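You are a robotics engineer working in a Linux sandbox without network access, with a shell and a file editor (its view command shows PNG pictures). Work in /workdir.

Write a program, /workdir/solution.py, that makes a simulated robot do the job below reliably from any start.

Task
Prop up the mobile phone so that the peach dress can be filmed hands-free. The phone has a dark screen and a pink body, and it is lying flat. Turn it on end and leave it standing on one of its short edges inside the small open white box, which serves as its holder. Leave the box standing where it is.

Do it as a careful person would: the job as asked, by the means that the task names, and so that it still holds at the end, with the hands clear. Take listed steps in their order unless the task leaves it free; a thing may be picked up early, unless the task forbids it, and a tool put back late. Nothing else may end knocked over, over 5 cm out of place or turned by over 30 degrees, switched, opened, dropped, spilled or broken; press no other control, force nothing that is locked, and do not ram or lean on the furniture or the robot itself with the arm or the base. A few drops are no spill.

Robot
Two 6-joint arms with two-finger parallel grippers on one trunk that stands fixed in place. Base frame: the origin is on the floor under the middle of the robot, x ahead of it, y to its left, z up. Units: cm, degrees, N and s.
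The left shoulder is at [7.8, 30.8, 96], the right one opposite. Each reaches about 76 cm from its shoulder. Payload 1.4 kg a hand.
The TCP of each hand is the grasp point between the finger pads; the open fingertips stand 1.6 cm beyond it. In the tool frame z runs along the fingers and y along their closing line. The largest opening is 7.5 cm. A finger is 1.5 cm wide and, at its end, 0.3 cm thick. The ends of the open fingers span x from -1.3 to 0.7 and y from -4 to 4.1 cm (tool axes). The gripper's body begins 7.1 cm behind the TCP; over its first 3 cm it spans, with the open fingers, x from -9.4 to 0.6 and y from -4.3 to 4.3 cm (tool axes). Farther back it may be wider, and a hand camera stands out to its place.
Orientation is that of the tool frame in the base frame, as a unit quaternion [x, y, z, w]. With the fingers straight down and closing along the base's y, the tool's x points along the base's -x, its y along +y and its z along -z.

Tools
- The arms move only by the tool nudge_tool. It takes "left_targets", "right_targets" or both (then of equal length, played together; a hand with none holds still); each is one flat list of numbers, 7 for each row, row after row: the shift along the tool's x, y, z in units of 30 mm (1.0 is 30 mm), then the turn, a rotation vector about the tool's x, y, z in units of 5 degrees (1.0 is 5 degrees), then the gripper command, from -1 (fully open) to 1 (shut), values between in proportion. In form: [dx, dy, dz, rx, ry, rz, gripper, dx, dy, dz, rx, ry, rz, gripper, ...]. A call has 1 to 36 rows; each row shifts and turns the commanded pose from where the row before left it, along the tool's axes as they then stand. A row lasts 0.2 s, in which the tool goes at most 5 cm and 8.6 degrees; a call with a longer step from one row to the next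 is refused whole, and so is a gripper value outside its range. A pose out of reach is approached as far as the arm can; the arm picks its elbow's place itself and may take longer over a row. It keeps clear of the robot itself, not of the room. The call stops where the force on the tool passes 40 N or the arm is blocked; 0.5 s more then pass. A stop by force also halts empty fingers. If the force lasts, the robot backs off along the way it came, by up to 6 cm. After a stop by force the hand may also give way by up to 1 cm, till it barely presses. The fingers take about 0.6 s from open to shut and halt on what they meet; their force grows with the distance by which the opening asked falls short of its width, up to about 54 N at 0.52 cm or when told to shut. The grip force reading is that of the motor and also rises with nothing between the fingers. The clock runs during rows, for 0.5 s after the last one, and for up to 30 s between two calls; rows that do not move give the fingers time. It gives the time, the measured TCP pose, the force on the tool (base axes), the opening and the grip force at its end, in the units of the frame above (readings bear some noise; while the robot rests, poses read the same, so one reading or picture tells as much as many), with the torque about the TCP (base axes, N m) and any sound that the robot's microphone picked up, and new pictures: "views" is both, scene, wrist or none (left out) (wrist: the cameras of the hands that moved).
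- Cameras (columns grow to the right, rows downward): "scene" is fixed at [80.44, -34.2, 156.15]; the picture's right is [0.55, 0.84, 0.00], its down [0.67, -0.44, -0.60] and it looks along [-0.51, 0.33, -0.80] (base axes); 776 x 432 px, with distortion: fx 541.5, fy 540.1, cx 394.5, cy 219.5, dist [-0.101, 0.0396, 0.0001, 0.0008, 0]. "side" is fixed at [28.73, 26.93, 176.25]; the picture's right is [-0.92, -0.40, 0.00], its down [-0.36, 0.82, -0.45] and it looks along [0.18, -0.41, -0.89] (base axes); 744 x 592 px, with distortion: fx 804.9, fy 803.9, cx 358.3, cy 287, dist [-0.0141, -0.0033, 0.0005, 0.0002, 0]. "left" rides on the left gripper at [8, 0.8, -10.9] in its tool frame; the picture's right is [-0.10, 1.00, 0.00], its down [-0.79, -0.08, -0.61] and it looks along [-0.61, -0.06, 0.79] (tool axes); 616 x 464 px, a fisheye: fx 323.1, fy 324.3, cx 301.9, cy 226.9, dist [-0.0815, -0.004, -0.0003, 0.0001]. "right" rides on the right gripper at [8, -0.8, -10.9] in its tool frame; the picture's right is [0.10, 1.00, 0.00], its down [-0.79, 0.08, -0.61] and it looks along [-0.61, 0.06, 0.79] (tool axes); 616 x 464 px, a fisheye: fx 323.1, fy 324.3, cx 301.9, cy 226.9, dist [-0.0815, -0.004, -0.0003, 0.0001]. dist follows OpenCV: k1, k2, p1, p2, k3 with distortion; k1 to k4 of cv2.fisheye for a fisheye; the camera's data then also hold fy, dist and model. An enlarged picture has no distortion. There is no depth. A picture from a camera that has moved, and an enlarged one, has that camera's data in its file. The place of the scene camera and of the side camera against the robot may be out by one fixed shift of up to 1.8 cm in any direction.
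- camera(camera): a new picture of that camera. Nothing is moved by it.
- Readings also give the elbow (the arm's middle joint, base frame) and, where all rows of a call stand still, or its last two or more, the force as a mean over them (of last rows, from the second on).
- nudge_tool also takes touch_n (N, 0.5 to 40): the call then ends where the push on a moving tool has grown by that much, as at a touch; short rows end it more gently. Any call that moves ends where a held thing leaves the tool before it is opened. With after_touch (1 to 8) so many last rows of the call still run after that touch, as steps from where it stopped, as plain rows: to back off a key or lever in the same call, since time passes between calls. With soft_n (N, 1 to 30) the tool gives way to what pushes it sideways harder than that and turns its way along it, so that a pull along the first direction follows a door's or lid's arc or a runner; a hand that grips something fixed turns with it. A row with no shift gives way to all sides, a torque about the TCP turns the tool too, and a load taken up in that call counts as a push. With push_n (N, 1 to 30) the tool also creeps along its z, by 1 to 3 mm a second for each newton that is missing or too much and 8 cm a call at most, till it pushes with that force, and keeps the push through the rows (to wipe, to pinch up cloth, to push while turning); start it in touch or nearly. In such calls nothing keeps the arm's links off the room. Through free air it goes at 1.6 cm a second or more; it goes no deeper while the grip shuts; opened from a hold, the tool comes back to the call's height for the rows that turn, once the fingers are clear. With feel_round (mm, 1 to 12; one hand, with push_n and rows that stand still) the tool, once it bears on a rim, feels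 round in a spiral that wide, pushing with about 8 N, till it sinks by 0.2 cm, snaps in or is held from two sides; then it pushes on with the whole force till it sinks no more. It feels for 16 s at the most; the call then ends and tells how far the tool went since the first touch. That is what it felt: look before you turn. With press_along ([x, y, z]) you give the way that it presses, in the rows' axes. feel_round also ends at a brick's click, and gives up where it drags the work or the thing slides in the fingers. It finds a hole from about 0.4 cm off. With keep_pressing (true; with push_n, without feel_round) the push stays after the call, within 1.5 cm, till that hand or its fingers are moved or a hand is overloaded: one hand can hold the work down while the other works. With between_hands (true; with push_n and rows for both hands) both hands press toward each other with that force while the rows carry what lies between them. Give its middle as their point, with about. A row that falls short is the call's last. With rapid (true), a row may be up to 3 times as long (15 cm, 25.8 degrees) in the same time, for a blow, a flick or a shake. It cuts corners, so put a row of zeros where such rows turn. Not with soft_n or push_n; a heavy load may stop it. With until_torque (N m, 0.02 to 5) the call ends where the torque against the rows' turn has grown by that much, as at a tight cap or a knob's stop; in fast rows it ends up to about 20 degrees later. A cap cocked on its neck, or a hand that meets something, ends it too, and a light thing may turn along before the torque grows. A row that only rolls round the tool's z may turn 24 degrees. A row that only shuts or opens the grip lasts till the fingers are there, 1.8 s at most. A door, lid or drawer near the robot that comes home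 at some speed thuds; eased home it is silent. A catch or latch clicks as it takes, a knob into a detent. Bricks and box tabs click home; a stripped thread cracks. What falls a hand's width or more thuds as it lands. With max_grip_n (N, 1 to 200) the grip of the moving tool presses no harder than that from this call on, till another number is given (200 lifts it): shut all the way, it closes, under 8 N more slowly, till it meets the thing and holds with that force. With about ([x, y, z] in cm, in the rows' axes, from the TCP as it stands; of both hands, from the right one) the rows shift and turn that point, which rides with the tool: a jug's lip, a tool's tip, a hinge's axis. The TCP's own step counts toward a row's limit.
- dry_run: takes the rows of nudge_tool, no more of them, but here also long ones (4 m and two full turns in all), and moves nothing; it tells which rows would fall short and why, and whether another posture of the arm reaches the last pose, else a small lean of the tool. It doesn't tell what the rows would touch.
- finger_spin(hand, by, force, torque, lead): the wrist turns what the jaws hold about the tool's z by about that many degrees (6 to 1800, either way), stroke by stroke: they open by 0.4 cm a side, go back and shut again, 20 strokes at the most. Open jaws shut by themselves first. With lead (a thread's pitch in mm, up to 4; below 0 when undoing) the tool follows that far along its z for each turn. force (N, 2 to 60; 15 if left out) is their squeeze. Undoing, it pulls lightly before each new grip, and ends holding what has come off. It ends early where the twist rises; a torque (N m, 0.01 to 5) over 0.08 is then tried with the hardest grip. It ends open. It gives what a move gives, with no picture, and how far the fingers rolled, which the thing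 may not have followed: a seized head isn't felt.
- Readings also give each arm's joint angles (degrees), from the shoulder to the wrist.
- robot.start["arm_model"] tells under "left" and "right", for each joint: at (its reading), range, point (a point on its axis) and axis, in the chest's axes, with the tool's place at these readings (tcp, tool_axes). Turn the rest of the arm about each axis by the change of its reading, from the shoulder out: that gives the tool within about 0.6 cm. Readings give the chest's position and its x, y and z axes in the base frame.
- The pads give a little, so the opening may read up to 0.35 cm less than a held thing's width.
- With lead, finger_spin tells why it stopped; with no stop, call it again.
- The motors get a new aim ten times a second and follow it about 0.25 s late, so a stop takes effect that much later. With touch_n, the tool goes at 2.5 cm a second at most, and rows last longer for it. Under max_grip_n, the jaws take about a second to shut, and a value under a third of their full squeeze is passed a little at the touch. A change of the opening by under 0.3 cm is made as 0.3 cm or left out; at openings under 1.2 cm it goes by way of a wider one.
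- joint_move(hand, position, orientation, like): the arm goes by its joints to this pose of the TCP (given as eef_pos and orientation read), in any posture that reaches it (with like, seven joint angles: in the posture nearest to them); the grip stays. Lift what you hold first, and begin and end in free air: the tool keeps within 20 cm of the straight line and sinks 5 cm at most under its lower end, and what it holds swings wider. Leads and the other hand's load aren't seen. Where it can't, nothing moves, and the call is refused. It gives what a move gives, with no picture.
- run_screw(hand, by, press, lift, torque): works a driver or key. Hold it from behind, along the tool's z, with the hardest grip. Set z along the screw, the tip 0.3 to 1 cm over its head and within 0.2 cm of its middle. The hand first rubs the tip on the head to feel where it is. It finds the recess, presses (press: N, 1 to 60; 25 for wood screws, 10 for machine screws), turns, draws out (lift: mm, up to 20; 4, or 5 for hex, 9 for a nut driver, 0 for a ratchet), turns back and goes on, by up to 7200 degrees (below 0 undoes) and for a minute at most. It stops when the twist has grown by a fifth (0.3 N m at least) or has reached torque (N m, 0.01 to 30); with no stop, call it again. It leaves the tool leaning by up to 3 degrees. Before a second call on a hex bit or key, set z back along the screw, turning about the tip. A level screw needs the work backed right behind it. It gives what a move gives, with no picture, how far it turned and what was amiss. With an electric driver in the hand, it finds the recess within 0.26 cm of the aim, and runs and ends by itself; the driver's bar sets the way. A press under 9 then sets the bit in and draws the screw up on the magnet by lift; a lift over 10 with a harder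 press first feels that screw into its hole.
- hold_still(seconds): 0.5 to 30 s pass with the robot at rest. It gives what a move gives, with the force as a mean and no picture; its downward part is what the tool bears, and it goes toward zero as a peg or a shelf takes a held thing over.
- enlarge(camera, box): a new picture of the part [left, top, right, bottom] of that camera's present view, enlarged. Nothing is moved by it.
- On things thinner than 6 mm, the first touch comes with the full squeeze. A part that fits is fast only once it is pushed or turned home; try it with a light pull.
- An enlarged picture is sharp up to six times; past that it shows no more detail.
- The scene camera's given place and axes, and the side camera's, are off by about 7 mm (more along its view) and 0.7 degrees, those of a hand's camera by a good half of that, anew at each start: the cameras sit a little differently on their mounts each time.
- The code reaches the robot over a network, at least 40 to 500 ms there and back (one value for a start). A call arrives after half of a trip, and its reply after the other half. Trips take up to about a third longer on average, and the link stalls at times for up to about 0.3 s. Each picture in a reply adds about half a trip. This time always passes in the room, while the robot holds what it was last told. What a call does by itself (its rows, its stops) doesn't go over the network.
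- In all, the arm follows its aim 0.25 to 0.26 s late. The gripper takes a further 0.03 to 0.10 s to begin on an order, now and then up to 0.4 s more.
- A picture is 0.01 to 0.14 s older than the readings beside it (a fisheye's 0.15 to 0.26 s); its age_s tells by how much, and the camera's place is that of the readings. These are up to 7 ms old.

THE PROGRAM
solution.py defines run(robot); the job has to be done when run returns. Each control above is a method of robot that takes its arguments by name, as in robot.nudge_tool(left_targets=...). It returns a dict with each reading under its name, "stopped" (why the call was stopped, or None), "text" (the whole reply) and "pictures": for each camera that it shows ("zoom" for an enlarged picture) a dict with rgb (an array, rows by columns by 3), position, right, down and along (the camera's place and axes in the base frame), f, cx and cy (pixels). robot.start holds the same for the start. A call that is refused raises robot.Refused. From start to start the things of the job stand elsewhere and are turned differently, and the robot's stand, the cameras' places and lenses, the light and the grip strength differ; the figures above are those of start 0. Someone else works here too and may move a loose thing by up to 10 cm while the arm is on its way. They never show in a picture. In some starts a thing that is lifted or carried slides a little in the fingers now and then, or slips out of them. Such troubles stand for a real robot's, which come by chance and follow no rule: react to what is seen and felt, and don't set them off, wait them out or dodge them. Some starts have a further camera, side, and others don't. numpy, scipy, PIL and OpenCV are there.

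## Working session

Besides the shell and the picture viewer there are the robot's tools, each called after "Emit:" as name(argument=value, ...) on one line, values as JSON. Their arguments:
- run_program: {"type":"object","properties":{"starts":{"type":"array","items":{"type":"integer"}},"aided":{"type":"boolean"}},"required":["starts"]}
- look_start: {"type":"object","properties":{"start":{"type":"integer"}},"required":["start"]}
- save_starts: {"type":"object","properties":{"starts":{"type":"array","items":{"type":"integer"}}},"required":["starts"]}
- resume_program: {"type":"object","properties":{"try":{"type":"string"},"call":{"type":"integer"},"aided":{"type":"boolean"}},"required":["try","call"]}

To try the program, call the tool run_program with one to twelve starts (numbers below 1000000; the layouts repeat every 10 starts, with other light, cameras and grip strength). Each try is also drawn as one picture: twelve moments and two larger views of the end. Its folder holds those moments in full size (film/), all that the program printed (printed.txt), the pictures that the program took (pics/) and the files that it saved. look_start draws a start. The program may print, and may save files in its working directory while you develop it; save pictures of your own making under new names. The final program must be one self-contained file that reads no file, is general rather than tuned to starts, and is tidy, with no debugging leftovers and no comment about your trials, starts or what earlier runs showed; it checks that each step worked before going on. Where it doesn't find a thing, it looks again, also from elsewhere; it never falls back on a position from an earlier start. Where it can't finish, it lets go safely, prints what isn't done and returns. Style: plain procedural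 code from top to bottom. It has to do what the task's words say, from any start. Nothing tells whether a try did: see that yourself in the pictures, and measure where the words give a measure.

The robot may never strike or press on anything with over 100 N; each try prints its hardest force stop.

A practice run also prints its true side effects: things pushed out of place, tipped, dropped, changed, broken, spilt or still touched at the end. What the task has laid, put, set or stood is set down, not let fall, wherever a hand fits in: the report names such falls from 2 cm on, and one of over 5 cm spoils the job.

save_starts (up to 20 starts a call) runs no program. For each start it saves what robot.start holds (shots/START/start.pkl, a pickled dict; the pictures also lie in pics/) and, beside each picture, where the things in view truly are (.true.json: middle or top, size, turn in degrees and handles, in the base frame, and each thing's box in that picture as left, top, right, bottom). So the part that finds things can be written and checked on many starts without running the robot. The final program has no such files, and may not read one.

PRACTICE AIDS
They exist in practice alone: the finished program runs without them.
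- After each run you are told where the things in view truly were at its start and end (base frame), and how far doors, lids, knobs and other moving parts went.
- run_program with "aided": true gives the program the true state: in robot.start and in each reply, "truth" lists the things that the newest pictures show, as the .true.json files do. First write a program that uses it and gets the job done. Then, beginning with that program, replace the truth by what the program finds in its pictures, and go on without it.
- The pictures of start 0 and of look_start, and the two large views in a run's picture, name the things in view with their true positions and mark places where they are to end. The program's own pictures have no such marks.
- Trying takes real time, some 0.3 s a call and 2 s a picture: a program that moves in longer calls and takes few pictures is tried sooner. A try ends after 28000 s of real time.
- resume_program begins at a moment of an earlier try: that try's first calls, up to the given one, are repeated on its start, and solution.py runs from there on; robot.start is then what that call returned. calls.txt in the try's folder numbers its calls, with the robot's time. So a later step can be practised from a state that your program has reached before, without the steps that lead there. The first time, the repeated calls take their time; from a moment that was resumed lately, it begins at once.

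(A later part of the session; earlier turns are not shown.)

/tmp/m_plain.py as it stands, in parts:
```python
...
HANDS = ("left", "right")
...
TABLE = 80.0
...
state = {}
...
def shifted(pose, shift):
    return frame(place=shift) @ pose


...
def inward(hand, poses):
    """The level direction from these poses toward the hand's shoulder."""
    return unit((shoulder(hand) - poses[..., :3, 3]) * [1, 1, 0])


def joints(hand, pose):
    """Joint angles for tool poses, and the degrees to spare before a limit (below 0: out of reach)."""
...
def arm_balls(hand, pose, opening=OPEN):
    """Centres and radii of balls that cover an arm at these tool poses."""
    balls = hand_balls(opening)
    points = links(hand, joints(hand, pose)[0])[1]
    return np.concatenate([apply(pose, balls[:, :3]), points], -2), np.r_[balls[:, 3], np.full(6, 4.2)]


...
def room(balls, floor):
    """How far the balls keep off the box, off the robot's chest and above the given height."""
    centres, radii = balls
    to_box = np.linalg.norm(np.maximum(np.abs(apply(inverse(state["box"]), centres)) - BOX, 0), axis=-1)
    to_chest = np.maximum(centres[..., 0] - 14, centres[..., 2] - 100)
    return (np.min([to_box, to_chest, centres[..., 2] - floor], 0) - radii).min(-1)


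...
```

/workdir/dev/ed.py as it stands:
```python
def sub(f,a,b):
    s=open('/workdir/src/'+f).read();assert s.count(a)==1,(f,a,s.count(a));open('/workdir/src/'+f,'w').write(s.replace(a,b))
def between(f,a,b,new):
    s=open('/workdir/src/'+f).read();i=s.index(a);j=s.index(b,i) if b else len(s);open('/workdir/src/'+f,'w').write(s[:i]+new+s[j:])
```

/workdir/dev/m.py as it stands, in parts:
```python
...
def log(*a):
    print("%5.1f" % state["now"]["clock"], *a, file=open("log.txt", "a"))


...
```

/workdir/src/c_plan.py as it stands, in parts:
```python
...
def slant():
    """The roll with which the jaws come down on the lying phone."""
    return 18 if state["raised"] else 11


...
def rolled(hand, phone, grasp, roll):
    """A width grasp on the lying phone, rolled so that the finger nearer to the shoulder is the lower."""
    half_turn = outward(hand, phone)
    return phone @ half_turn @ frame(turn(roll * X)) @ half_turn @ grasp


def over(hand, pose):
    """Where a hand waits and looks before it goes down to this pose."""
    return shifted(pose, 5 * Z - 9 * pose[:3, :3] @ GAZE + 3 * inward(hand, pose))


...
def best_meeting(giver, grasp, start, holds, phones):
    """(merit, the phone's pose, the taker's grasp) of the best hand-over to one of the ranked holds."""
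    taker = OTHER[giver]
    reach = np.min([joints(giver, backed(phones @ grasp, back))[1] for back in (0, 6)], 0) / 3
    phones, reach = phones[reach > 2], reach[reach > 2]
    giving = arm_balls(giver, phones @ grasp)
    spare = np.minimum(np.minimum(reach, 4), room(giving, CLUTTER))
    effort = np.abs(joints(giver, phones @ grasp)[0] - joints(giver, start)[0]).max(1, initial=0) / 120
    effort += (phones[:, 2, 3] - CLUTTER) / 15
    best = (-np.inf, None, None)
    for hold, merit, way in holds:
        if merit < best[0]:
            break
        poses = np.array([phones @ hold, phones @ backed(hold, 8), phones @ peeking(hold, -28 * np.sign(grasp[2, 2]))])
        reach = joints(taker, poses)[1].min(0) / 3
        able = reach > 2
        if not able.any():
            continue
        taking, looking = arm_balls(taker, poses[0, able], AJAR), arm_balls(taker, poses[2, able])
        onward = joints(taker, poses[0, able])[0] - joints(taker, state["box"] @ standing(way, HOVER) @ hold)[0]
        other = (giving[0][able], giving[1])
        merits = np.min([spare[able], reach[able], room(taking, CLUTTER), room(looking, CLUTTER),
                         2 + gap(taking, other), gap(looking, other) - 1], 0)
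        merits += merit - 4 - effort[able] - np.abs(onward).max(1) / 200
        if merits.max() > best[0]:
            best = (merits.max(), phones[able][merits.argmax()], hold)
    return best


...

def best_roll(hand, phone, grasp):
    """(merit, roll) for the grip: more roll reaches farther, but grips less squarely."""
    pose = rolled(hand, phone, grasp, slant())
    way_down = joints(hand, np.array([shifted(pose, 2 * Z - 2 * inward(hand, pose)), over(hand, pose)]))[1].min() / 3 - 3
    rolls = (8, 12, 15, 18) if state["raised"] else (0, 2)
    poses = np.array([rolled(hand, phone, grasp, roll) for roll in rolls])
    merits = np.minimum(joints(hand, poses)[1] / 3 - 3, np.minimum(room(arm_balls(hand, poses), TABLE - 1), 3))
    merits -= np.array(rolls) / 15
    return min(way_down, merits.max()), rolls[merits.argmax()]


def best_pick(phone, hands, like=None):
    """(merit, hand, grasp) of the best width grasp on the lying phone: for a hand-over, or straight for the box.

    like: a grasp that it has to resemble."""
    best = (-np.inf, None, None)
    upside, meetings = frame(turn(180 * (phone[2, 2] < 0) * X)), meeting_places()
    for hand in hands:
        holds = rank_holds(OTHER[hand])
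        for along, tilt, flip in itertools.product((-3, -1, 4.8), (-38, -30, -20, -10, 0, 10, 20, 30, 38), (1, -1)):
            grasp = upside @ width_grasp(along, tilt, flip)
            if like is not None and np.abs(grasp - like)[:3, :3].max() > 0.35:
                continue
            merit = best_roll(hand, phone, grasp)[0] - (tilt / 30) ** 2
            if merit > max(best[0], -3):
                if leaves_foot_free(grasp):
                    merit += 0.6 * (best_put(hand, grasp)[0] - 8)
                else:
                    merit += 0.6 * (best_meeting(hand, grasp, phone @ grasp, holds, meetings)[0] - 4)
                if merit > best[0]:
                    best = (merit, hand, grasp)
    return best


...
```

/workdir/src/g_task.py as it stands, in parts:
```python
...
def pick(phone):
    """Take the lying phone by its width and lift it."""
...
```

```bash
cd /workdir && cat src/g_task.py src/z_debug.py
```

```text
# ---------------------------------------------------------------- the steps

TIPS = np.array([[x, y, 1.6] for y in (-OPEN / 2, OPEN / 2) for x in (-0.7, 0.45)])


def fingertips(lying, pose):
    """The near finger's gap to the lying phone, and the heights of the near and the far tip over its upper face."""
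    tips = apply(inverse(lying) @ pose, TIPS).reshape(2, 2, 3)
    near, far = sorted((finger[finger[:, 2].argmin()] - 0.45 * Z for finger in tips), key=lambda tip: tip[1])
    return -PHONE[1] - near[1] + max(-near[2] - 0.95, 0) * (far[2] - near[2]) / OPEN, near[2], far[2]


def straddling(lying, grasp, roll, finger, height, gap):
    """The rolled grasp with one tip (1 near, 2 far) at this height and the near finger at this gap."""
    pose = lying @ frame(turn(roll * X)) @ grasp
    pose = shifted(pose, (height - fingertips(lying, pose)[finger]) * lying[:3, 2])
    return shifted(pose, (fingertips(lying, pose)[0] - gap) * lying[:3, 1])


def straddle(hand, phone, grasp):
    """Bring the barely wider jaws round the phone. Gives the phone as last seen, or None if that failed.

    The near finger goes down beside it and closes up to its edge, which leads the far finger past the other."""
    half_turn, normal = outward(hand, phone), phone[:3, 2]
    lean, roll = slant(), best_roll(hand, phone, grasp)[1]
    log("roll", best_roll(hand, phone, grasp))  #D
    beside, past, home = (-1.5, (lean, 2, -0.9), 1.9 - 0.04 * roll) if state["raised"] else (-0.75, (3, 2, -0.7), 1.0)
    grasp, left = half_turn @ grasp, dict(aim=5, lower=4, push=5, pass_edge=3, sink=2)
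    while phone is not None:
        lying, pose, force = phone @ half_turn, tool(hand), state["now"][hand + "_wrist_force"][2]
        gap, near, far = fingertips(lying, pose)
        log(" tips", np.array([gap, near, far]), "along %.2f" % (inverse(lying) @ pose @ inverse(grasp))[0, 3], "spare %.0f" % joints(hand, pose)[1], state["now"][hand + "_wrist_force"])  #D
        if near < 0.4 and gap < -0.3 or far < -0.1 and gap > 0.6 or force > 12:
            return None
        if angle_between(phone[:3, 2], normal) > 5:
            return phone if max(near, far) < -0.9 else None
        if far < -0.45:
            step, goals = "sink", [straddling(lying, grasp, roll, 2, -home, 0.05)]
            square = np.linalg.norm(turn_of((inverse(pose) @ goals[0])[:3, :3])) < 3
            if (far < 0.45 - home and square, far < -0.75, far < -0.55)[2 - left[step]]:
                return phone
        elif near < beside + 0.45 and gap > 0.1 and left["pass_edge"] == 3:
            step, goals = "push", [shifted(pose, min(gap + 0.25, 1.4) * lying[:3, 1] + max(0.55 - far, 0) * lying[:3, 2])]
        elif near < beside + 0.45:
            step, goals = "pass_edge", [straddling(lying, grasp, *past, -0.1)]
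        else:
            step, goals = "aim", [straddling(lying, grasp, lean, 1, height, 1.1) for height in (min(near, 2.8), 1.0)]
            miss = inverse(pose) @ goals[1]
            if near < -0.3 or gap > 0.65 and np.linalg.norm(miss[:3, 3]) < 1.1 and np.linalg.norm(turn_of(miss[:3, :3])) < 3:
                step, goals = "lower", [straddling(lying, grasp, lean, 1, beside, np.clip(gap, 0.3, 1.0))]
            elif near < 1:
                goals = [shifted(pose, (1.5 - near) * lying[:3, 2]), goals[1]]
        left[step] -= 1
        if left[step] < 0 or not follow(hand, goals, pace=0.5 if near < 2 else 1.2):
            return None
        phone = see_phone(hand, phone, 0.7, 3)
    return None


def pick(phone):
    """Take the lying phone by its width and lift it."""
    merit, hand, grasp = best_pick(phone, HANDS)
    if hand is None:
        return False
    log("plan", "%.1f" % merit, hand, grasp[:3, 3], grasp[:3, 0])  #D
    park(OTHER[hand])
    set_jaws(hand, OPEN)
    if not travel(hand, over(hand, rolled(hand, phone, grasp, slant()))):
        return False
    check_mount(hand)
    for _ in range(3):
        phone = see_phone(hand, phone, 2.0, 4, 0.3)
        grasp = None if phone is None else best_pick(phone, [hand], grasp)[2]
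        if grasp is None:
            break
        log("plan", grasp[:3, 3], grasp[:3, 0])  #D
        between = straddle(hand, phone, grasp)
        if between is not None:
            width = set_jaws(hand, 0)
            log(" shut", width)  #D
            if width > 6.5:
                state["grasps"][hand], state["rest"] = inverse(between) @ tool(hand), between
                lifts = shifted(tool(hand), 6.5 * Z + np.arange(5)[:, None] * inward(hand, tool(hand)))
                follow(hand, [lifts[np.argmax(np.minimum(joints(hand, lifts)[1], 12))]], pace=0.7)
                return holding(hand)
            set_jaws(hand, OPEN)
        follow(hand, [backed(shifted(tool(hand), 2 * Z), 2), over(hand, rolled(hand, phone, grasp, slant()))], pace=1.0)
    return False


def held(hand):
    """The phone as the camera of the hand that holds it sees it, or None."""
    for slack, tilt, least in ((0.8, 6, 0.25), (2, 18, 0.2)) if holding(hand) else ():
        phone = see_phone(hand, tool(hand) @ inverse(state["grasps"][hand]), slack, tilt, least)
        if phone is not None:
            state["grasps"][hand] = inverse(phone) @ tool(hand)
            return phone
    return None


def take(taker, phone, hold):
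    """From a view of the phone in the other hand, go in and grip it by its faces; draw back if that misses."""
    state["jaws"][taker] = 1 - 2 * AJAR / OPEN
    if follow(taker, [phone @ backed(hold, 11), phone @ backed(hold, 6.5)], pace=1.5):
        phone = see_phone(taker, phone, 0.9, 2.5)
        if phone is not None and follow(taker, [phone @ backed(hold, 4.5), phone @ hold], pace=0.8):
            width = set_jaws(taker, 3, 2, 1, 0)
            log("taken", width, state["now"][taker + "_wrist_force"])  #D
            state["grasps"][taker] = hold
            if 0.6 < width < 1.4 and held(taker) is not None and 3.6 < state["grasps"][taker][0, 3] < 7.2:
                log("hold", state["grasps"][taker][:3, 3])  #D
                return True
            state["grasps"][taker] = None
            set_jaws(taker, AJAR)
    follow(taker, [backed(tool(taker), 10)], pace=1.5)
    set_jaws(taker, OPEN)
    return False


def hand_over(giver):
    """Pass the phone to the other hand, which takes it by its faces at the camera end."""
    taker = OTHER[giver]
    if held(giver) is None:
        return False
    grasp, holds = state["grasps"][giver], rank_holds(taker)
    meeting = best_meeting(giver, grasp, tool(giver), holds, meeting_places())[1]
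    if meeting is None:
        return False
    merit, meeting, hold = best_meeting(giver, grasp, tool(giver), holds, np.r_[[meeting], meeting_places(meeting)])
    log("meeting %.1f" % merit, meeting[:3, 3], heading(-hold[:3, 2]).round(), hold[2, 1])  #D
    park(taker)
    if not travel(giver, meeting @ grasp):
        return False
    set_jaws(taker, OPEN)
    for choice in range(3):
        phone = held(giver)
        if phone is None:
            return False
        travel(taker, rank_peeks(taker, phone, hold)[choice])
        check_mount(taker)
        seen = see_phone(taker, phone, 2, 5, 0.2) if holding(giver) else None
        if seen is not None and take(taker, seen, hold):
            state["grasps"][giver], away = None, -np.sign(grasp[2, 2]) * phone[:3, 2]
            set_jaws(giver, OPEN)
            follow(giver, [backed(shifted(tool(giver), 3 * away), 1), backed(shifted(tool(giver), 6 * away), 5)], pace=1.0)
            return holding(taker)
    return False


def lower_into_box(hand, way, boxes):
    """Steer the phone down to the box's floor by how the cameras see it against the box. True if it got there."""
    box, grasp = state["box"], state["grasps"][hand]
    guess, spread, wanted = inverse(box) @ tool(hand) @ inverse(grasp), [2.2] * 3 + [5] * 3, HOVER
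    for _ in range(12):
        views = views_at_box(boxes, guess[2, 3] + PHONE[0] + spread[2] + 0.5)
        if not holding(hand) or not views or wanted > INSIDE and OTHER[hand] not in views:
            return False
        phone, quality = fit(list(views.values()), phone_edges, guess, spread)
        log_rel(list(views.values()), guess, phone, quality, 0, 0)  #D
        if quality < 0.18:
            return False
        height, force = foot_height(phone), state["now"][hand + "_wrist_force"][2]
        goal = standing(way, height)
        miss = np.abs(apply(goal, -PHONE[0] * X) - apply(phone, -PHONE[0] * X))
        twist = np.linalg.norm(turn_of(goal[:3, :3] @ phone[:3, :3].T))
        log("  height %.1f" % height, "miss", miss, "%.1f" % twist, state["now"][hand + "_wrist_force"])  #D
        if wanted < 0 and height < 1.7:
            return True
        if force > 9 or wanted < INSIDE and height > wanted + 2.5:
            return False
        if wanted > INSIDE:
            sure = np.linalg.norm(phone[:3, 3] - guess[:3, 3]) < 0.8
            aligned = sure and miss[0] < 0.8 and miss[1] < 0.35 and twist < 3 and height < INSIDE + 2.5
            heights = [INSIDE + 0.5, INSIDE - 2.5] if aligned else [HOVER, INSIDE + 1.5]
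        else:
            heights = [max(height - 3.5, 1.5) if height > 2.7 else -0.3]
        start, wanted = tool(hand), heights[-1]
        place = shifted(box, apply(start, inverse(grasp)[:3, 3]) - apply(box, phone[:3, 3]))
        in_hand = inverse(place @ phone) @ start
        if not follow(hand, [place @ standing(way, height) @ in_hand for height in heights], pace=0.7):
            return False
        guess = inverse(place) @ tool(hand) @ inverse(in_hand)
        spread = [1.2, 1.2, 1.2, 3, 3, 3] if wanted > INSIDE else [0.5, 0.5, 0.15, 2, 2, 2]
    return False


def let_go(hand):
    """Open slowly, so that the phone settles, and take the hand away."""
    width = state["now"][hand + "_opening"] + 0.4
    state["grasps"][hand] = None
    set_jaws(hand, *np.linspace(width, max(width, AJAR), 8).clip(0, OPEN))
    follow(hand, [backed(shifted(tool(hand), 2 * Z), 3), backed(shifted(tool(hand), 6 * Z), 7)], pace=1.0)
    park(hand)


def put(hand):
    """Stand the held phone in the box, while the other hand's camera watches, and let go."""
    idle, box, grasp = OTHER[hand], state["box"], state["grasps"][hand]
    merit, way = best_put(hand, grasp)
    log("put %.1f" % merit, way)  #D
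    hover, down = (box @ standing(way, height) @ grasp for height in (HOVER, 0))
    hover = shifted(hover, 3 * Z + 3 * inward(hand, hover))
    if merit < -2 or not travel(idle, best_watch(idle, box[:3, 3] + 7 * Z, box[:3, 0], [tool(hand), hover, down])):
        return False
    boxes = {camera: state["boxes"][camera] for camera in state["fixed"] if camera in state["boxes"]}
    boxes[idle] = see_box(idle, box, 2) if travel(hand, hover) else None
    if boxes[idle] is None:
        return False
    boxes = {camera: pose @ frame(turn(180 * (pose[:3, 0] @ box[:3, 0] < 0) * Z)) for camera, pose in boxes.items()}
    done = lower_into_box(hand, way, boxes)
    if holding(hand) and not done:
        follow(hand, [shifted(tool(hand), (hover[2, 3] - tool(hand)[2, 3]) * Z)], pace=1.0)
        return False
    state["floor"] = TABLE + 2 * PHONE[0] + 1
    let_go(hand)
    return done


def lay_down(hand):
    """Lower the held phone to where it lay, as flat as the arm allows, and let go."""
    ways = list(itertools.product((0, 15, 30, 45), (0, 180), (0, 180)))
    rest = frame(turn(heading(state["rest"][:3, 0]) * Z), state["rest"][:3, 3])
    poses = np.array([shifted(rest @ frame(turn(end * Z) @ turn(-pitch * Y) @ turn(face * X)),
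                              PHONE[0] * np.sin(np.radians(pitch)) * Z) for pitch, end, face in ways]) @ state["grasps"][hand]
    pose = poses[np.argmax(np.minimum(ease(hand, poses, TABLE), 2) - [pitch / 15 + face / 360 for pitch, _, face in ways])]
    log("lay down", ways[np.argmax(np.minimum(ease(hand, poses, TABLE), 2) - [pitch / 15 + face / 360 for pitch, _, face in ways])], ease(hand, pose, TABLE))  #D
    park(OTHER[hand])
    travel(hand, shifted(pose, 5 * Z + 2 * inward(hand, pose)))
    follow(hand, [shifted(pose, 2 * Z), shifted(pose, -0.5 * Z)], pace=0.5, touch_n=12)
    let_go(hand)


def begin(robot):
    pictures = robot.start["pictures"]
    state.clear()
    state.update(robot=robot, now=dict(robot.start), jaws={hand: -1 for hand in HANDS},
                 grasps={hand: None for hand in HANDS}, mounts={hand: frame() for hand in HANDS},
                 fixed=[camera for camera in pictures if camera not in HANDS], boxes={}, box=frame(),
                 floor=CLUTTER, front=46)
    state["gains"] = {camera: colour_gains(camera, view) for camera, view in pictures.items()}
    state["lenses"] = {camera: moved(view, inverse(tool(camera))) if camera in HANDS else view
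                       for camera, view in pictures.items()}
    state["dress"] = find_dress([dict(view, rgb=view["rgb"] * state["gains"][camera])
                                 for camera, view in pictures.items()])


def run(robot):
    begin(robot)
    worked, setbacks, in_a_row = False, 0, 0
    while setbacks < SETBACKS:
        phone = survey(in_doubt=not worked)
        holder = next((hand for hand in HANDS if holding(hand)), None)
        if phone is None:
            worked, setbacks, trouble = False, setbacks + 3, "the box or the phone is not in sight"
        elif not isinstance(phone, str):
            if "rest" not in state:
                state["front"] = max(phone[0, 3] - 8, 44)
            worked, trouble = pick(phone), "the phone could not be picked up"
        elif phone == "standing":
            for hand in HANDS:
                park(hand)
            print("The phone stands in the box.")
            return
        elif holder is None:
            worked, trouble = False, "the phone slipped out of the fingers"
        elif leaves_foot_free(state["grasps"][holder]):
            worked, trouble = put(holder), "the phone could not be lowered into the box"
        else:
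            worked, trouble = hand_over(holder), "the phone could not be passed to the other hand"
        setbacks, in_a_row = setbacks + (not worked), 0 if worked else in_a_row + 1
        if not worked:
            log("FAILED", trouble)  #D
            print("failed at %.0f" % state["now"]["clock"])  #D
            for hand in HANDS:
                if not holding(hand):
                    park(hand)
                elif in_a_row >= 3 or setbacks >= SETBACKS:
                    lay_down(hand)
    print("Not done: the phone does not stand in the box;", trouble + ".")


import pickle as _pickle, traceback as _tb
np.set_printoptions(precision=2, suppress=True, linewidth=200)
_LOG = []
_TRUE = {}


def log(*a):
    print("%5.1f" % state["now"]["clock"], *a, file=open("log.txt", "a"))


def log_rel(views, guess, phone, quality, slack, tilt):
    for v in views:
        v["entry"]["fits"].append(dict(pose=v["box"] @ phone, rel=phone, guess=guess, group=views[0]["entry"]["n"], slack=slack, tilt=tilt))
    t = {x["name"]: x for e in _LOG[-3:] for x in e["truth"] or [] if "centre" in x and len(x.get("size", [])) == 3}
    extra = ""
    if "phone" in t and "small gift box" in t:
        b = t["small gift box"]
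        extra = "true %s tilt %s" % (np.abs(apply(inverse(frame(turn(b["yaw"] * Z), b["centre"])), t["phone"]["centre"])) * [np.sign(phone[0, 3]), np.sign(phone[1, 3]), 1], t["phone"].get("tilt"))
    log(" rel %.2f" % quality, "centre", phone[:3, 3], extra, "foot", apply(phone, -PHONE[0] * X), "up", phone[:3, 0], "moved", phone[:3, 3] - guess[:3, 3], turn_of(phone[:3, :3] @ guess[:3, :3].T))


def log_picture(camera, reply, key):
    _LOG.append(dict(cam=camera, pic=reply["pictures"][key], tools={h: tool(h) for h in HANDS}, mounts=dict(state["mounts"]),
                     grasps=dict(state["grasps"]), box=state["box"], lenses={c: dict(v, rgb=v["rgb"][:, :, :0]) for c, v in state["lenses"].items()}, truth=reply.get("truth"), clock=state["now"]["clock"], n=len(_LOG)))
    for t in reply.get("truth") or []:
        if "centre" in t and len(t.get("size", [])) == 3 and t["name"] in ("phone", "small gift box", "glasses case"):
            v = (t["centre"], t.get("yaw"), t.get("tilt"))
            if t["name"] not in _TRUE or np.abs(np.subtract(_TRUE[t["name"]][0], v[0])).max() > 0.35:
                log("      TRUE", t["name"], *v)
                _TRUE[t["name"]] = v


def note_fit(view=None, **k):
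    _LOG[-1].setdefault("fits", []).append(k)


_run = run


def run(robot):
    _LOG.clear(); _TRUE.clear()
    try:
        _run(robot)
    except Exception:
        print(_tb.format_exc()[-900:])
    _pickle.dump(_LOG, open("log.pkl", "wb"))
```

```bash
cd /workdir && cat src/d_vision.py src/f_look.py
```

```text
# ---------------------------------------------------------------- pictures and edge models

def project(view, points):
    seen = (np.asarray(points, float) - view["position"]) @ np.array([view["right"], view["down"], view["along"]]).T
    k = view.get("dist")
    if k is not None and view.get("model") == "fisheye":
        radius = np.hypot(seen[..., 0], seen[..., 1]) + 1e-9
        angle = np.arctan2(radius, seen[..., 2])
        scale = angle * np.polyval([*k[3::-1], 1], angle ** 2) / radius
        x, y = seen[..., 0] * scale, seen[..., 1] * scale
    else:
        x, y = (seen[..., i] / np.maximum(seen[..., 2], 1e-3) for i in (0, 1))
        if k is not None:
            r2 = np.minimum(x * x + y * y, 1.5)
            scale = np.polyval([k[4], k[1], k[0], 1], r2)
            x, y = (x * scale + 2 * k[2] * x * y + k[3] * (r2 + 2 * x * x),
                    y * scale + 2 * k[3] * x * y + k[2] * (r2 + 2 * y * y))
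    return np.stack([view["f"] * x + view["cx"], view.get("fy", view["f"]) * y + view["cy"]], -1)


def in_picture(view, pixels):
    return ((pixels > 2) & (pixels < np.array(view["rgb"].shape[1::-1]) - 3)).all(-1)


def colours(view, pixels):
    pixels = np.clip(pixels, -1e4, 1e4).astype(np.float32)
    return cv2.remap(view["rgb"].astype(np.float32), pixels[..., 0], pixels[..., 1], cv2.INTER_LINEAR,
                     borderMode=cv2.BORDER_REPLICATE)


def moved(view, pose):
    """The same picture, with its camera moved by the pose."""
    axes = {key: pose[:3, :3] @ view[key] for key in ("right", "down", "along")}
    return dict(view, position=apply(pose, view["position"]), **axes)


def pinkness(rgb):
    """How much colours are like the phone's body (0 to 1)."""
    red, green, blue = np.moveaxis(np.log(rgb + 5), -1, 0)
    red, blue = red - green, blue - green
    return (expit((red + blue - 0.07) / 0.025) * expit((red - 0.05) / 0.025)
            * expit((0.26 - red / 2 + blue / 2) / 0.025) * expit((green - 3.7) / 0.15))


def edge(start, end, out, dark_inside, spacing=0.4):
    """Rows of (point, direction, outward direction, whether the inner side is the darker) along an edge."""
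    count = max(int(np.linalg.norm(end - start) / spacing), 4)
    points = start + np.linspace(0.06, 0.94, count)[:, None] * (end - start)
    return np.c_[points, np.tile(np.r_[unit(end - start), out, dark_inside], (count, 1))]


def outline(half, rounding, eye):
    """The outline of a block with rounded edges, as seen from the eye."""
    edges, core = [], half - rounding
    for k, si, sj in itertools.product(range(3), (1, -1), (1, -1)):
        i, j, axis = (k + 1) % 3, (k + 2) % 3, np.eye(3)[k]
        if (si * eye[i] > core[i]) != (sj * eye[j] > core[j]):
            middle = np.zeros(3)
            middle[i], middle[j] = si * core[i], sj * core[j]
            out = unit(np.cross(axis, eye - middle))
            out *= np.sign(out[i] * si + out[j] * sj)
            middle += rounding * out
            edges.append(edge(middle - core[k] * axis, middle + core[k] * axis, out, 0))
    return edges


def top_rim(half):
    return [edge(half * (out + Z - along), half * (out + Z + along), out, 1)
            for out, along in ((X, Y), (-X, Y), (Y, X), (-Y, X))]


def phone_edges(eye):
    return np.vstack(outline(PHONE, 0.42, eye) + (top_rim(SCREEN) if unit(eye)[2] > 0.2 else []))


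def box_edges(eye):
    return np.vstack(outline(BOX, 0.05, eye) + top_rim(BOX - [WALL, WALL, 0]))


def finger_edges(eye):
    """The outline of the open fingers, as their own camera sees them."""
    lines = [((0.2, 0, 1.63), (-0.55, 0, 1.63)), ((-0.93, 0, 1.29), (-1.81, 0, 0.31)),
             ((-2.12, 0, -0.14), (-2.76, 0, -1.17)), ((0.5, 0.27, 1.4), (0.5, 0.7, -1.0)),
             ((0.5, 0.84, -1.6), (0.5, 1.43, -2.8))]
    edges = []
    for side, line in itertools.product((1, -1), np.array(lines)):
        start, end = (line + OPEN / 2 * Y) * [1, side, 1]
        edges.append(edge(start, end, side * Y if line[0, 1] else Z - X, 1, np.linalg.norm(end - start) / 8.5))
    return np.vstack(edges)


def edge_clues(view, model, pose, spread):
    """For each point of a model: how the pose moves it across its edge, and the edges found near it."""
    edges = model(apply(inverse(pose), view["position"]))
    points = apply(pose, edges[:, :3])
    visible = in_picture(view, project(view, points))
    if "hides" in view:
        visible &= ~view["hides"](view["position"], points)
    if visible.sum() < 8:
        return np.zeros((0, 6)), np.zeros((0, 5)), np.zeros((0, 5)), np.zeros((0, 1))
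    edges, points = edges[visible], points[visible]
    pixels = project(view, points)
    along = project(view, points + 0.05 * edges[:, 3:6] @ pose[:3, :3].T) - pixels
    length, along = np.linalg.norm(along, axis=1)[:, None], unit(along)
    across = along[:, ::-1] * [-1, 1]
    slope = np.stack([100 * ((project(view, points + 0.01 * e) - pixels) * across).sum(1) for e in (X, Y, Z)], 1)
    outward = np.sign((slope * (edges[:, 6:9] @ pose[:3, :3].T)).sum(1))[:, None]
    across, slope = across * outward, slope * outward
    effect = np.c_[slope, np.radians(np.cross(points - pose[:3, 3], slope))] * spread
    reach = int(min(150, 6 + 2.5 * np.linalg.norm(effect, axis=1).max()))
    steps = np.arange(-reach, reach + 1.0)
    scan = pixels[:, None] + steps[:, None] * across[:, None]
    profile = sum(colours(view, scan + k * along[:, None]) for k in (-1.5, 0, 1.5)) / 3
    change = gaussian_filter1d(profile, 1.0, axis=1, order=1)
    contrast = np.linalg.norm(change, axis=2) * ((edges[:, 9:] == 0) | (change.sum(2) > 0))
    trust = np.ones_like(contrast)
    if model is phone_edges:
        pink = pinkness(gaussian_filter1d(profile, 1.0, axis=1))
        rise = np.clip(5 * gaussian_filter1d(pink, 2.0, axis=1, order=1) * (2 * edges[:, 9:] - 1), 0, 1)
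        contrast, trust = contrast + 5 * rise, 0.3 + 0.7 * rise
    inner = contrast[:, 1:-1]
    peaks = inner / (inner + 8) * trust[:, 1:-1] * ((inner > contrast[:, :-2]) & (inner >= contrast[:, 2:]))
    best = np.argsort(-peaks, axis=1)[:, :5]
    before, at, after = (np.take_along_axis(contrast, best + k, 1) for k in range(3))
    offset = steps[best + 1] + np.clip(0.5 * (before - after) / np.minimum(before - 2 * at + after, -1e-6), -0.5, 0.5)
    peaks = np.take_along_axis(peaks, best, 1)
    noise = np.hypot(0.5, 0.03 * np.linalg.norm(slope, axis=1))[:, None]
    return effect / noise, offset / noise, peaks, np.minimum(length / np.percentile(length, 70), 1)


def fit(views, model, pose, spread, tries=300):
    """The pose at which an edge model suits the pictures best, and how well (0 to 1).

    spread: how far off the given pose may be, in cm along and in degrees about the base's axes."""
    random, spread, total = np.random.default_rng(0), np.array(spread, float), np.zeros(6)
    for count, size in ((tries, 1.0), (tries // 5, 0.4), (10, 0.15), (1, 0.04)):
        clues = [edge_clues(view, model, pose, spread * size) for view in views]
        effect, offset, weight, worth = (np.vstack(part) for part in zip(*clues))
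        if len(effect) < 25:
            return pose, 0.0
        guesses = random.normal(size=(count, 6)) * size
        guesses[0] = 0
        widest = max(1.5, 0.3 * np.sqrt((effect ** 2).sum(1).mean()))
        effect = effect / size
        products = (effect[:, :, None] * effect[:, None]).reshape(-1, 36)
        for width in np.geomspace(widest, 1.0, 12):
            share = weight * np.exp(-0.5 * ((offset - (guesses @ effect.T)[..., None]) / width) ** 2)
            share *= 0.25 * worth / width ** 2 / (0.15 + share.sum(2, keepdims=True))
            normal = (share.sum(2) @ products).reshape(-1, 6, 6) + np.eye(6)
            guesses = np.linalg.solve(normal, ((share * offset).sum(2) @ effect - total)[..., None])[..., 0]
        match = (weight * np.exp(-0.5 * ((offset - (guesses @ effect.T)[..., None]) / 1.5) ** 2)).max(2) @ worth[:, 0]
        best = np.argmax(match - ((guesses + total) ** 2).sum(1))
        total, step = total + guesses[best], guesses[best] * spread
        pose = frame(turn(step[3:]) @ pose[:3, :3], pose[:3, 3] + step[:3])
    return pose, match[best] / worth.sum()


def likely_poses(view, half, base):
    """The likeliest poses of a level block that rests at this height in the table's near part, by its top face."""
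    cell, height, half, found = 0.25, base + 2 * half[2], half - [0.25, 0.25, 0], []
    x, y = np.meshgrid(np.arange(28, 85, cell), np.arange(-64, 56, cell), indexing="ij")
    pixels = project(view, np.stack([x, y, np.full_like(x, height)], -1))
    dx, dy = np.gradient(cv2.GaussianBlur(colours(view, pixels), (0, 0), 0.8), axis=(0, 1))
    xx, xy, yy = ((a * b).sum(2) * in_picture(view, pixels) for a, b in ((dx, dx), (dx, dy), (dy, dy)))
    kx, ky = np.meshgrid(*[np.arange(-36, 37) * cell] * 2, indexing="ij")
    yaws, scores = np.arange(0, 180, 5), []
    for c, s in zip(np.cos(np.radians(yaws)), np.sin(np.radians(yaws))):
        place = np.abs([c * kx + s * ky, c * ky - s * kx])
        change = np.sqrt(np.abs([xx * c * c + 2 * xy * c * s + yy * s * s, xx * s * s - 2 * xy * c * s + yy * c * c]))
        score = 1
        for i in (0, 1):
            lines = np.maximum(change[i] - 1.5 * change[1 - i], 0)
            lines = cv2.dilate((lines / (lines + 5)).astype(np.float32), np.ones((3, 3)))
            sides = (np.abs(place[i] - half[i]) < 0.7 * cell) & (place[1 - i] < half[1 - i])
            score = score * cv2.filter2D(lines, -1, (sides / sides.sum()).astype(np.float32),
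                                         borderType=cv2.BORDER_CONSTANT)
        scores.append(score)
    best, which = np.max(scores, 0), np.argmax(scores, 0)
    for _ in range(4):
        i, j = np.unravel_index(best.argmax(), best.shape)
        found.append(frame(turn(yaws[which[i, j]] * Z), [x[i, j], y[i, j], base + half[2]]))
        best[max(i - 8, 0):i + 9, max(j - 8, 0):j + 9] = 0
    return found


def tint(view, pose, points):
    """The median log of red / green, of blue / green and of green at points of a thing."""
    logs = np.log(colours(view, project(view, apply(pose, points))[None])[0] + 5)
    return np.median(logs - logs[:, 1:2] * [1, 0, 1], 0)


def key_contrast(view, phone):
    """How clearly the record key's ring shows at the foot of the screen."""
    angles = np.linspace(0, 2 * np.pi, 16, endpoint=False)
    circle = np.c_[np.cos(angles), np.sin(angles), 0 * angles]
    middles = [(dx - 5.8, dy, SCREEN[2]) for dx in (-0.3, -0.15, 0, 0.15, 0.3) for dy in (-0.15, 0, 0.15)]
    ring, around = (np.log(colours(view, project(view, apply(phone, np.array(middles)[:, None] + r * circle))).mean(2) + 10)
                    for r in (0.45, 0.85))
    return np.abs(np.median(ring - around, 1)).max()


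def lens_contrast(view, phone):
    """How clearly the dark block of lenses shows on the back."""
    block = np.array([(x, -2.35, -PHONE[2]) for x in np.linspace(4.4, 6.4, 9)])
    return tint(view, phone, block * [1, -1, 1])[1] - tint(view, phone, block)[1]


# ---------------------------------------------------------------- looking

def lens(camera):
    """The camera's data as it stands now."""
    view = state["lenses"][camera]
    return moved(view, tool(camera) @ state["mounts"][camera]) if camera in HANDS else view


def picture(camera, pose=None, half=None):
    """A new picture: the whole view, or the part of it round a block. None if that is out of view."""
    if pose is None:
        view = call("camera", camera=camera)
        log_picture(camera, view, camera)  #D
        view = view["pictures"][camera]
    else:
        whole = lens(camera)
        pixels = project(whole, apply(pose, np.array(list(itertools.product((-1, 1), repeat=3))) * half))
        low, high = np.maximum(pixels.min(0), 0), np.minimum(pixels.max(0), whole["rgb"].shape[1::-1])
        if (high - low).min() < 20:
            return None
        trim = np.maximum(high - low - 400, 0) / 2
        low, high = low + trim, high - trim
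        view = call("enlarge", camera=camera, box=np.r_[low, high].astype(int).tolist())
        if camera in HANDS and np.linalg.norm(view["pictures"]["zoom"]["position"] - apply(tool(camera), state["lenses"][camera]["position"])) > 0.4: log("  still moving", view["pictures"]["zoom"]["position"] - apply(tool(camera), state["lenses"][camera]["position"]))  #D
        log_picture(camera, view, "zoom")  #D
        view = view["pictures"]["zoom"]
    place = {key: lens(camera)[key] for key in ("position", "right", "down", "along")}
    _LOG[-1]["pic"], _LOG[-1]["gains"] = dict(view, **place), state["gains"][camera]  #D
    return dict(view, rgb=view["rgb"] * state["gains"][camera], **place)


def check_mount(hand):
    """Measure where the hand's camera really sits, from how it sees the open fingers."""
    view = moved(picture(hand, shifted(tool(hand), -0.5 * tool(hand)[:3, 2]), [2.2, 5.5, 2.2]), inverse(tool(hand)))
    fingers, quality = fit([view], finger_edges, frame(), [0.6, 0.6, 0.6, 0.4, 0.4, 0.4], 150)
    log("mount", hand, "%.2f" % quality, fingers[:3, 3], turn_of(fingers[:3, :3]))  #D
    if quality > 0.55:
        state["mounts"][hand] = inverse(fingers) @ state["mounts"][hand]
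    return quality > 0.55


def table_points(view, far):
    points = np.array(list(itertools.product(range(48, far, 2), range(30 - far, far - 29, 2), [TABLE])))
    return points[in_picture(view, project(view, points))]


def colour_gains(camera, view):
    """Gains that take a camera's colour cast out, judged by the table or, for a hand's, by the whole view."""
    if camera in HANDS:
        rgb, usual = view["rgb"].reshape(-1, 3), (0.15, 0, -0.11)
    else:
        rgb, usual = colours(view, project(view, table_points(view, 64))[None])[0], (0.17, 0, -0.155)
    logs = np.log(rgb[rgb[:, 1] >= np.median(rgb[:, 1])] + 5.0)
    return np.exp(np.clip(usual - np.median(logs - logs[:, 1:2], 0), -0.13, 0.13)).astype(np.float32)


def find_dress(views):
    """The middle of what is peach on the table; the table's far side if nothing is."""
    found = [100 * X[None]]
    for view in views:
        points = table_points(view, 100)
        red, green, blue = np.log(colours(view, project(view, points)[None])[0] + 5).T
        found.append(points[(red - green > 0.26) & (red + blue - 2 * green > 0.15) & (green > 4.4)])
    return np.median(np.vstack(found), 0)


def is_white(red, green, blue):
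    return green > 0.05 and blue - red > 0.15


def is_pink(red, green, blue):
    return red + blue > 0.03 and red > -0.15


def search(view, model, half, guesses, suits, tilt):
    """The best fit in a whole picture of a thing whose top has the right colour against the table, or None."""
    table, best = tint(view, frame(), table_points(view, 64)), (0.12, None)
    rim = np.vstack(top_rim(half - [0.17, 0.17, 0]))[:, :3]
    for guess in guesses:
        pose, quality = fit([view], model, guess, [0.8, 0.8, 1, tilt, tilt, 3], 100)
        if quality > best[0] and suits(*(tint(view, pose, rim) - table)):
            best = (quality, pose)
    return best[1]


def level(pose, height):
    return frame(turn(heading(pose[:3, 0]) * Z) @ turn(180 * (pose[2, 2] < 0) * X), [*pose[:2, 3], height])


def see_box(camera, guess, slack):
    """The box as a camera sees it near a guess, or None."""
    view = None if guess is None else picture(camera, guess, BOX + 1 + 2 * slack)
    if view is None:
        return None
    box, quality = fit([view], box_edges, guess, slack * np.array([1, 1, 1, 1.5, 1.5, 2.5]))
    note_fit(pose=box, box=True, prior=guess)  #D
    log("box", camera, "%.2f" % quality, box[:3, 3], turn_of(box[:3, :3]), box[:3, 3] - guess[:3, 3])  #D
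    return box if quality > 0.45 else None


def find_box(camera, view):
    """The box as a camera sees it, where it was or anywhere else; or None."""
    guesses = likely_poses(view, BOX, TABLE) + [state["boxes"].get(camera, state["box"])]
    return see_box(camera, search(view, box_edges, BOX, guesses, is_white, 0.7), 0.7)


def find_phone(camera, view):
    """The lying phone as a camera sees it, with its x toward the camera end, and how well; or None."""
    guesses = likely_poses(view, PHONE, TABLE + REST) + likely_poses(view, PHONE, TABLE)
    guess = search(view, phone_edges, PHONE, guesses, is_pink, 3)
    close = None if guess is None else picture(camera, guess, PHONE + 1.5)
    if close is None:
        return None
    face = np.array(list(itertools.product(range(-4, 5), (-1, 0, 1), [PHONE[2]])))
    face_down = np.median(pinkness(colours(close, project(close, apply(guess, face))[None]))) > 0.5
    phone, quality = fit([close], phone_edges, guess @ frame(turn(180 * face_down * X)), [0.7, 0.7, 0.7, 5, 5, 2])
    ends = [phone, phone @ frame(turn(180 * Z))]
    marks = [(lens_contrast if face_down else key_contrast)(close, end) for end in ends]
    note_fit(pose=phone)  #D
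    log("phone", camera, "%.2f" % quality, phone[:3, 3], phone[:3, 2], heading(ends[np.argmax(marks)][:3, 0]).round(), np.array(marks))  #D
    return (quality, ends[np.argmax(marks)]) if quality > 0.26 and max(marks) > 0.2 else None


def see_phone(hand, guess, slack, tilt, least=0.24):
    """The phone as a hand's own camera sees it near a guess, or None."""
    view = picture(hand, guess, PHONE + 1.5 * slack)
    if view is None:
        return None
    pose, quality = fit([view], phone_edges, guess, [slack] * 3 + [tilt] * 3)
    note_fit(guess=guess, pose=pose, view=view)  #D
    log("see", hand, "%.2f" % quality, pose[:3, 3] - guess[:3, 3], turn_of(pose[:3, :3] @ guess[:3, :3].T))  #D
    return pose if quality > least else None


def behind_wall(eye, points):
    """Which points inside the box its walls hide from the eye, in the box's frame."""
    at_rim = points + (eye - points) * ((BOX[2] - points[:, 2]) / (eye[2] - points[:, 2]))[:, None]
    return (points[:, 2] < BOX[2]) & (np.abs(at_rim[:, :2]) > BOX[:2] - WALL).any(1)


def views_at_box(boxes, top):
    """New pictures of the box and the space above it, set in the box's frame; boxes follows where each shows it."""
    views = {}
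    for camera, box in boxes.items():
        view = picture(camera, box @ frame(place=(top - BOX[2]) / 2 * Z), [BOX[0] + 2, BOX[1] + 2, (top + BOX[2]) / 2])
        if view is not None:
            box, quality = fit([view], box_edges, box, [0.4, 0.4, 0.3, 0.4, 0.4, 2], 100)
            note_fit(pose=box, box=True, prior=boxes[camera])  #D
            log("  reg", camera, "%.2f" % quality, box[:3, 3] - boxes[camera][:3, 3])  #D
            if quality > 0.38:
                boxes[camera], views[camera] = box, dict(moved(view, inverse(box)), hides=behind_wall)
                views[camera]["entry"], views[camera]["box"] = _LOG[-1], box  #D
    return views


def foot_height(phone):
    """How far the foot of a phone, given in the box's frame, is above the box's floor."""
    return apply(phone, -PHONE[0] * X)[2] + BOX[2] - WALL


def stands_in(boxes):
    """Whether one of these cameras shows the phone standing on a short edge in the box."""
    for view in views_at_box(dict(boxes), 12).values():
        phone, quality = max((fit([view], phone_edges, standing((facing, lean), 0), [1, 0.5, 0.3, 2, 8, 8])
                              for facing in (0, 180) for lean in (-9, 9)), key=lambda item: item[1])
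        log_rel([view], phone, phone, quality, 1, 8)  #D
        if quality > 0.28 and abs(foot_height(phone)) < 1.2 and angle_between(phone[:3, 0], Z) < 32:
            return True
    return False


def note_box(seen):
    """Keep where each camera shows the box, and forget older sightings if it has moved since."""
    known = state["boxes"]
    for camera, box in seen.items():
        before, allowed = (known[camera], 0.7) if camera in known and camera not in HANDS else (state["box"], 3.5)
        if np.linalg.norm(box[:2, 3] - before[:2, 3]) > allowed:
            known.clear()
    known.update(seen)
    state["box"] = level(next(iter(seen.values())), TABLE + BOX[2])
    state["box"][:2, 3] = np.mean([box[:2, 3] for box in known.values()], 0)


def survey(in_doubt):
    """Look for the box and, unless a hand has it, the phone: by the fixed cameras, then from elsewhere.

    Gives the phone's pose if it is lying, else "held" or "standing"; None if either thing is not found.
    Unless in doubt, a box that an arm hides counts as where it was last seen."""
    free = [hand for hand in HANDS if not holding(hand)]
    phone, box_found = None if len(free) == 2 else "held", not in_doubt
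    for hand, aside in [(None, 0)] + [(hand, aside) for aside in (0, -20, 20) for hand in free]:
        if hand is not None:
            travel(hand, best_watch(hand, np.array([state["front"] + 6, aside, TABLE]), X, [tool(OTHER[hand])]))
        views = {camera: picture(camera) for camera in ([hand] if hand else state["fixed"])}
        seen = {camera: find_box(camera, view) for camera, view in views.items()}
        seen = {camera: box for camera, box in seen.items() if box is not None}
        if seen:
            note_box(seen)
            box_found = True
        if phone is None and "rest" in state and stands_in(seen):
            phone = "standing"
        if phone is None:
            phone = lying_phone(views, seen)
        if box_found and phone is not None:
            return phone
    return None


def lying_phone(views, boxes):
    """The lying phone from the camera that shows it best, or None. The box's known height mends that camera's."""
    found = [(*item, camera) for camera, view in views.items() for item in [find_phone(camera, view)] if item]
    if not found:
        return None
    _, phone, camera = max(found, key=lambda item: item[0])
    if camera in boxes:
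        phone = shifted(phone, state["box"][:3, 3] - boxes[camera][:3, 3])
    state["raised"], state["floor"] = phone[2, 3] > TABLE + 1.5, CLUTTER
    if abs(phone[2, 2]) < np.cos(np.radians(8)):
        return phone
    state["raised"] = phone[2, 3] > TABLE + 2.5
    return level(phone, TABLE + PHONE[2] + REST * state["raised"])
```

```bash
cd /workdir && grep -h " plan -\?[0-9]" runs/01[5-9]*/log.txt runs/020*/log.txt | awk '{print $3, $4}' | sort -n | tr '\n' ';'; echo; cat dev/ed.py; ls runs | tail -30; cat lg.sh
```

```text
-9.6 right;-2.1 left;-1.8 left;-1.5 right;-1.4 left;-1.2 left;-1.1 left;-0.8 left;-0.8 left;-0.7 left;-0.4 left;-0.3 left;-0.3 left;-0.2 left;-0.2 left;-0.1 left;-0.1 left;-0.1 left;-0.1 left;-0.0 left;0.0 left;0.0 left;0.0 left;0.1 left;0.1 left;0.2 left;0.5 left;0.6 left;0.6 left;0.6 left;0.7 left;0.7 left;0.7 left;0.7 left;0.7 left;0.9 left;0.9 left;0.9 left;1.0 left;1.1 left;1.2 left;1.2 left;1.3 left;1.3 left;1.3 left;1.5 left;1.6 left;1.6 left;1.7 left;1.9 left;
def sub(f,a,b):
    s=open('/workdir/src/'+f).read();assert s.count(a)==1,(f,a,s.count(a));open('/workdir/src/'+f,'w').write(s.replace(a,b))
def between(f,a,b,new):
    s=open('/workdir/src/'+f).read();i=s.index(a);j=s.index(b,i) if b else len(s);open('/workdir/src/'+f,'w').write(s[:i]+new+s[j:])
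017_start31
017_start33
017_start34
017_start35
017_start36
017_start37
017_start38
017_start39
017_start40
017_start41
017_start42
018_start24
019_start10
019_start11
019_start12
019_start13
019_start14
019_start15
019_start16
019_start17
019_start18
019_start19
020_start0
020_start1
020_start3
020_start4
020_start5
020_start6
020_start7
020_start8
#!/bin/bash
# lg.sh run t0 t1 : compact log between two clock times
awk -v a=${2:-0} -v b=${3:-9999} '$1+0>=a && $1+0<=b' /workdir/runs/$1/log.txt | grep -v "${X:- reg}" | awk '/ see /{printf "[%s] ", $4; next} / box (scene|side)/{printf "{%s %s} ", $3, $4; next} {print}' | sed 's/np.float64//g; s/  */ /g' | cut -c1-${W:-150}
```

```bash
cd /workdir && cat dev/off1.py; ls shots | tr '\n' ' '; ls dev; cp -r src /tmp/src_v15
```

```text
# offline survey + plan on saved starts (zoom emulated from the whole picture)
from m import *
import m,pickle,json,glob,time,sys,types
def fake_picture(camera,pose=None,half=None): return dict(ST['pictures'][camera],rgb=ST['pictures'][camera]['rgb']*state['gains'][camera])
m.picture=fake_picture;m.note_fit=lambda **k:None;out=[]
m.log=lambda *a:out.append(' '.join(str(x) for x in a))
for s in range(int(sys.argv[1]),int(sys.argv[2])):
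    ST=pickle.load(open(f'/workdir/shots/{s}/start.pkl','rb'));out.clear()
    begin(types.SimpleNamespace(start=ST))
    t=time.time();phone=survey(True);t1=time.time();state['front']=max(phone[0,3]-8,44);mer,h,g=best_pick(phone,HANDS)
    print(s,[o.split()[2] for o in out],state['dress'][:2],state['box'][:2,3].round(1),phone[:3,3].round(1),heading(phone[:3,0]).round(),'%.1f'%mer,h,g[0,3],np.degrees(np.arcsin(-g[0,2])).round(),best_roll(h,phone,g)[1],'%.1f %.1f'%(t1-t,time.time()-t1))
0 1 10 11 12 13 14 15 16 17 18 19 2 3 4 5 6 7 8 9 __pycache__
base.py
bench1.py
bench2.py
bench3.py
bench4.py
bench5.py
bench6.py
bench7.py
cal1.py
cal2.py
cal3.py
cal4.py
cik.py
dump.py
ed.py
exp1.py
exp2.py
exp3.py
exp_common.py
fing.pkl
kin.py
m.py
mont.py
o00.png
o01.png
o02.png
o03.png
o04.png
o05.png
o06.png
off1.py
plan1.py
reach.py
reach2.py
sabotage.py
show.py
t_find.py
vis.py
```

```bash
cd /workdir && ./build.sh && cd dev && python3 off1.py 0 10 > /tmp/before.txt; cat /tmp/before.txt
python3 - <<'E'
from ed import *
between('c_plan.py','def best_roll','def best_pick','''def best_roll(hand, phone, grasp):
    """(merit, roll) for the grip: more roll reaches farther, but grips less squarely."""
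    pose = rolled(hand, phone, grasp, slant())
    way_down = [over(hand, pose), shifted(pose, 2 * Z - 2 * inward(hand, pose))]
    rolls = np.array((8, 12, 15, 18) if state["raised"] else (0, 2))
    poses = np.array(way_down + [rolled(hand, phone, grasp, roll) for roll in rolls])
    spare = np.minimum(joints(hand, poses)[1] / 3 - 3, np.minimum(2 * room(arm_balls(hand, poses), TABLE - 1), 3))
    merits = spare[2:] - rolls / 15
    return min(*spare[:2], merits.max()), rolls[merits.argmax()]


''')
sub('c_plan.py','''    best = (-np.inf, None, None)
    upside''','''    best = (-5, None, None)
    upside''')
sub('g_task.py','''def pick(phone):
    """Take the lying phone by its width and lift it."""
    merit, hand, grasp = best_pick(phone, HANDS)
    if hand is None:
        return False
    log("plan", "%.1f" % merit, hand, grasp[:3, 3], grasp[:3, 0])  #D
''','''def pick(hand, phone, grasp):
    """Take the lying phone by its width and lift it."""
''')
sub('g_task.py','''            worked, trouble = pick(phone), "the phone could not be picked up"
''','''            merit, hand, grasp = best_pick(phone, HANDS)
            if hand is None:
                worked, setbacks, trouble = False, setbacks + 3, "the phone lies where neither hand can take it"
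            else:
                log("plan", "%.1f" % merit, hand, grasp[:3, 3], grasp[:3, 0])  #D
                worked, trouble = pick(hand, phone, grasp), "the phone could not be picked up"
''')
E
cd .. && ./build.sh && cd dev && python3 off1.py 0 10 > /tmp/after.txt; cat /tmp/after.txt
```

```text
1133 /workdir/final.py
0 ['0.71', '0.57', '0.39', '0.40'] [80. 34.] [ 45.3 -25. ] [54.6  6.6 84.6] 90.0 -0.2 left -1.0 20.0 12 2.7 0.7
1 ['0.69', '0.72', '0.46', '0.49'] [78. 50.] [ 40.2 -20.5] [48.5  1.6 84.6] 90.0 0.7 left -1.0 10.0 12 2.9 0.8
2 ['0.66', '0.35', '0.44', '0.47'] [78. 46.] [ 44.1 -18.5] [52.4  5.4 84.6] 90.0 0.6 left -1.0 20.0 8 2.8 0.4
3 ['0.74', '0.72', '0.46', '0.43'] [80. 52.] [53.3 -8.9] [55.2 11.3 84.6] 90.0 0.1 left -1.0 10.0 12 2.8 0.5
4 ['0.69', '0.27', '0.33'] [86. 40.] [54.9 -5.7] [59.6 11.2 84.6] 90.0 -2.1 left -1.0 38.0 15 2.7 0.4
5 ['0.74', '0.72', '0.39', '0.37'] [76. 48.] [47.6 -3.8] [54.1 10.1 84.6] 91.0 0.1 left -1.0 20.0 8 2.8 0.4
6 ['0.68', '0.67', '0.39', '0.41'] [82. 34.] [ 48.8 -29.7] [53.9  1.7 84.6] 90.0 -0.1 left -1.0 30.0 12 2.9 0.6
7 ['0.60', '0.42', '0.41'] [74. 40.] [ 51.8 -19.7] [51.8  5.2 84.6] 90.0 0.5 left -1.0 20.0 8 2.7 0.4
8 ['0.69', '0.73', '0.41', '0.41'] [78. 36.] [ 46.9 -21.4] [54.6  6.9 84.6] 91.0 0.0 left -1.0 20.0 12 2.8 0.6
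9 ['0.66', '0.78', '0.44', '0.48'] [78. 36.] [ 46.8 -15.9] [47.9  1.7 84.6] 90.0 0.7 left -1.0 20.0 8 2.7 0.4
1134 /workdir/final.py
0 ['0.71', '0.57', '0.39', '0.40'] [80. 34.] [ 45.3 -25. ] [54.6  6.6 84.6] 90.0 -0.2 left -1.0 20.0 12 2.8 0.7
1 ['0.69', '0.72', '0.46', '0.49'] [78. 50.] [ 40.2 -20.5] [48.5  1.6 84.6] 90.0 0.7 left -1.0 10.0 12 2.8 0.8
2 ['0.66', '0.35', '0.44', '0.47'] [78. 46.] [ 44.1 -18.5] [52.4  5.4 84.6] 90.0 0.6 left -1.0 20.0 8 2.8 0.4
3 ['0.74', '0.72', '0.46', '0.43'] [80. 52.] [53.3 -8.9] [55.2 11.3 84.6] 90.0 0.1 left -1.0 10.0 12 2.8 0.4
4 ['0.69', '0.27', '0.33'] [86. 40.] [54.9 -5.7] [59.6 11.2 84.6] 90.0 -2.1 left -1.0 38.0 15 2.7 0.4
5 ['0.74', '0.72', '0.39', '0.37'] [76. 48.] [47.6 -3.8] [54.1 10.1 84.6] 91.0 0.2 left -1.0 10.0 12 2.7 0.4
6 ['0.68', '0.67', '0.39', '0.41'] [82. 34.] [ 48.8 -29.7] [53.9  1.7 84.6] 90.0 -0.1 left -1.0 30.0 12 3.0 0.6
7 ['0.60', '0.42', '0.41'] [74. 40.] [ 51.8 -19.7] [51.8  5.2 84.6] 90.0 0.5 left -1.0 20.0 8 2.8 0.4
8 ['0.69', '0.73', '0.41', '0.41'] [78. 36.] [ 46.9 -21.4] [54.6  6.9 84.6] 91.0 0.0 left -1.0 20.0 12 2.9 0.7
9 ['0.66', '0.78', '0.44', '0.48'] [78. 36.] [ 46.8 -15.9] [47.9  1.7 84.6] 90.0 0.7 left -1.0 20.0 8 3.0 0.5
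```

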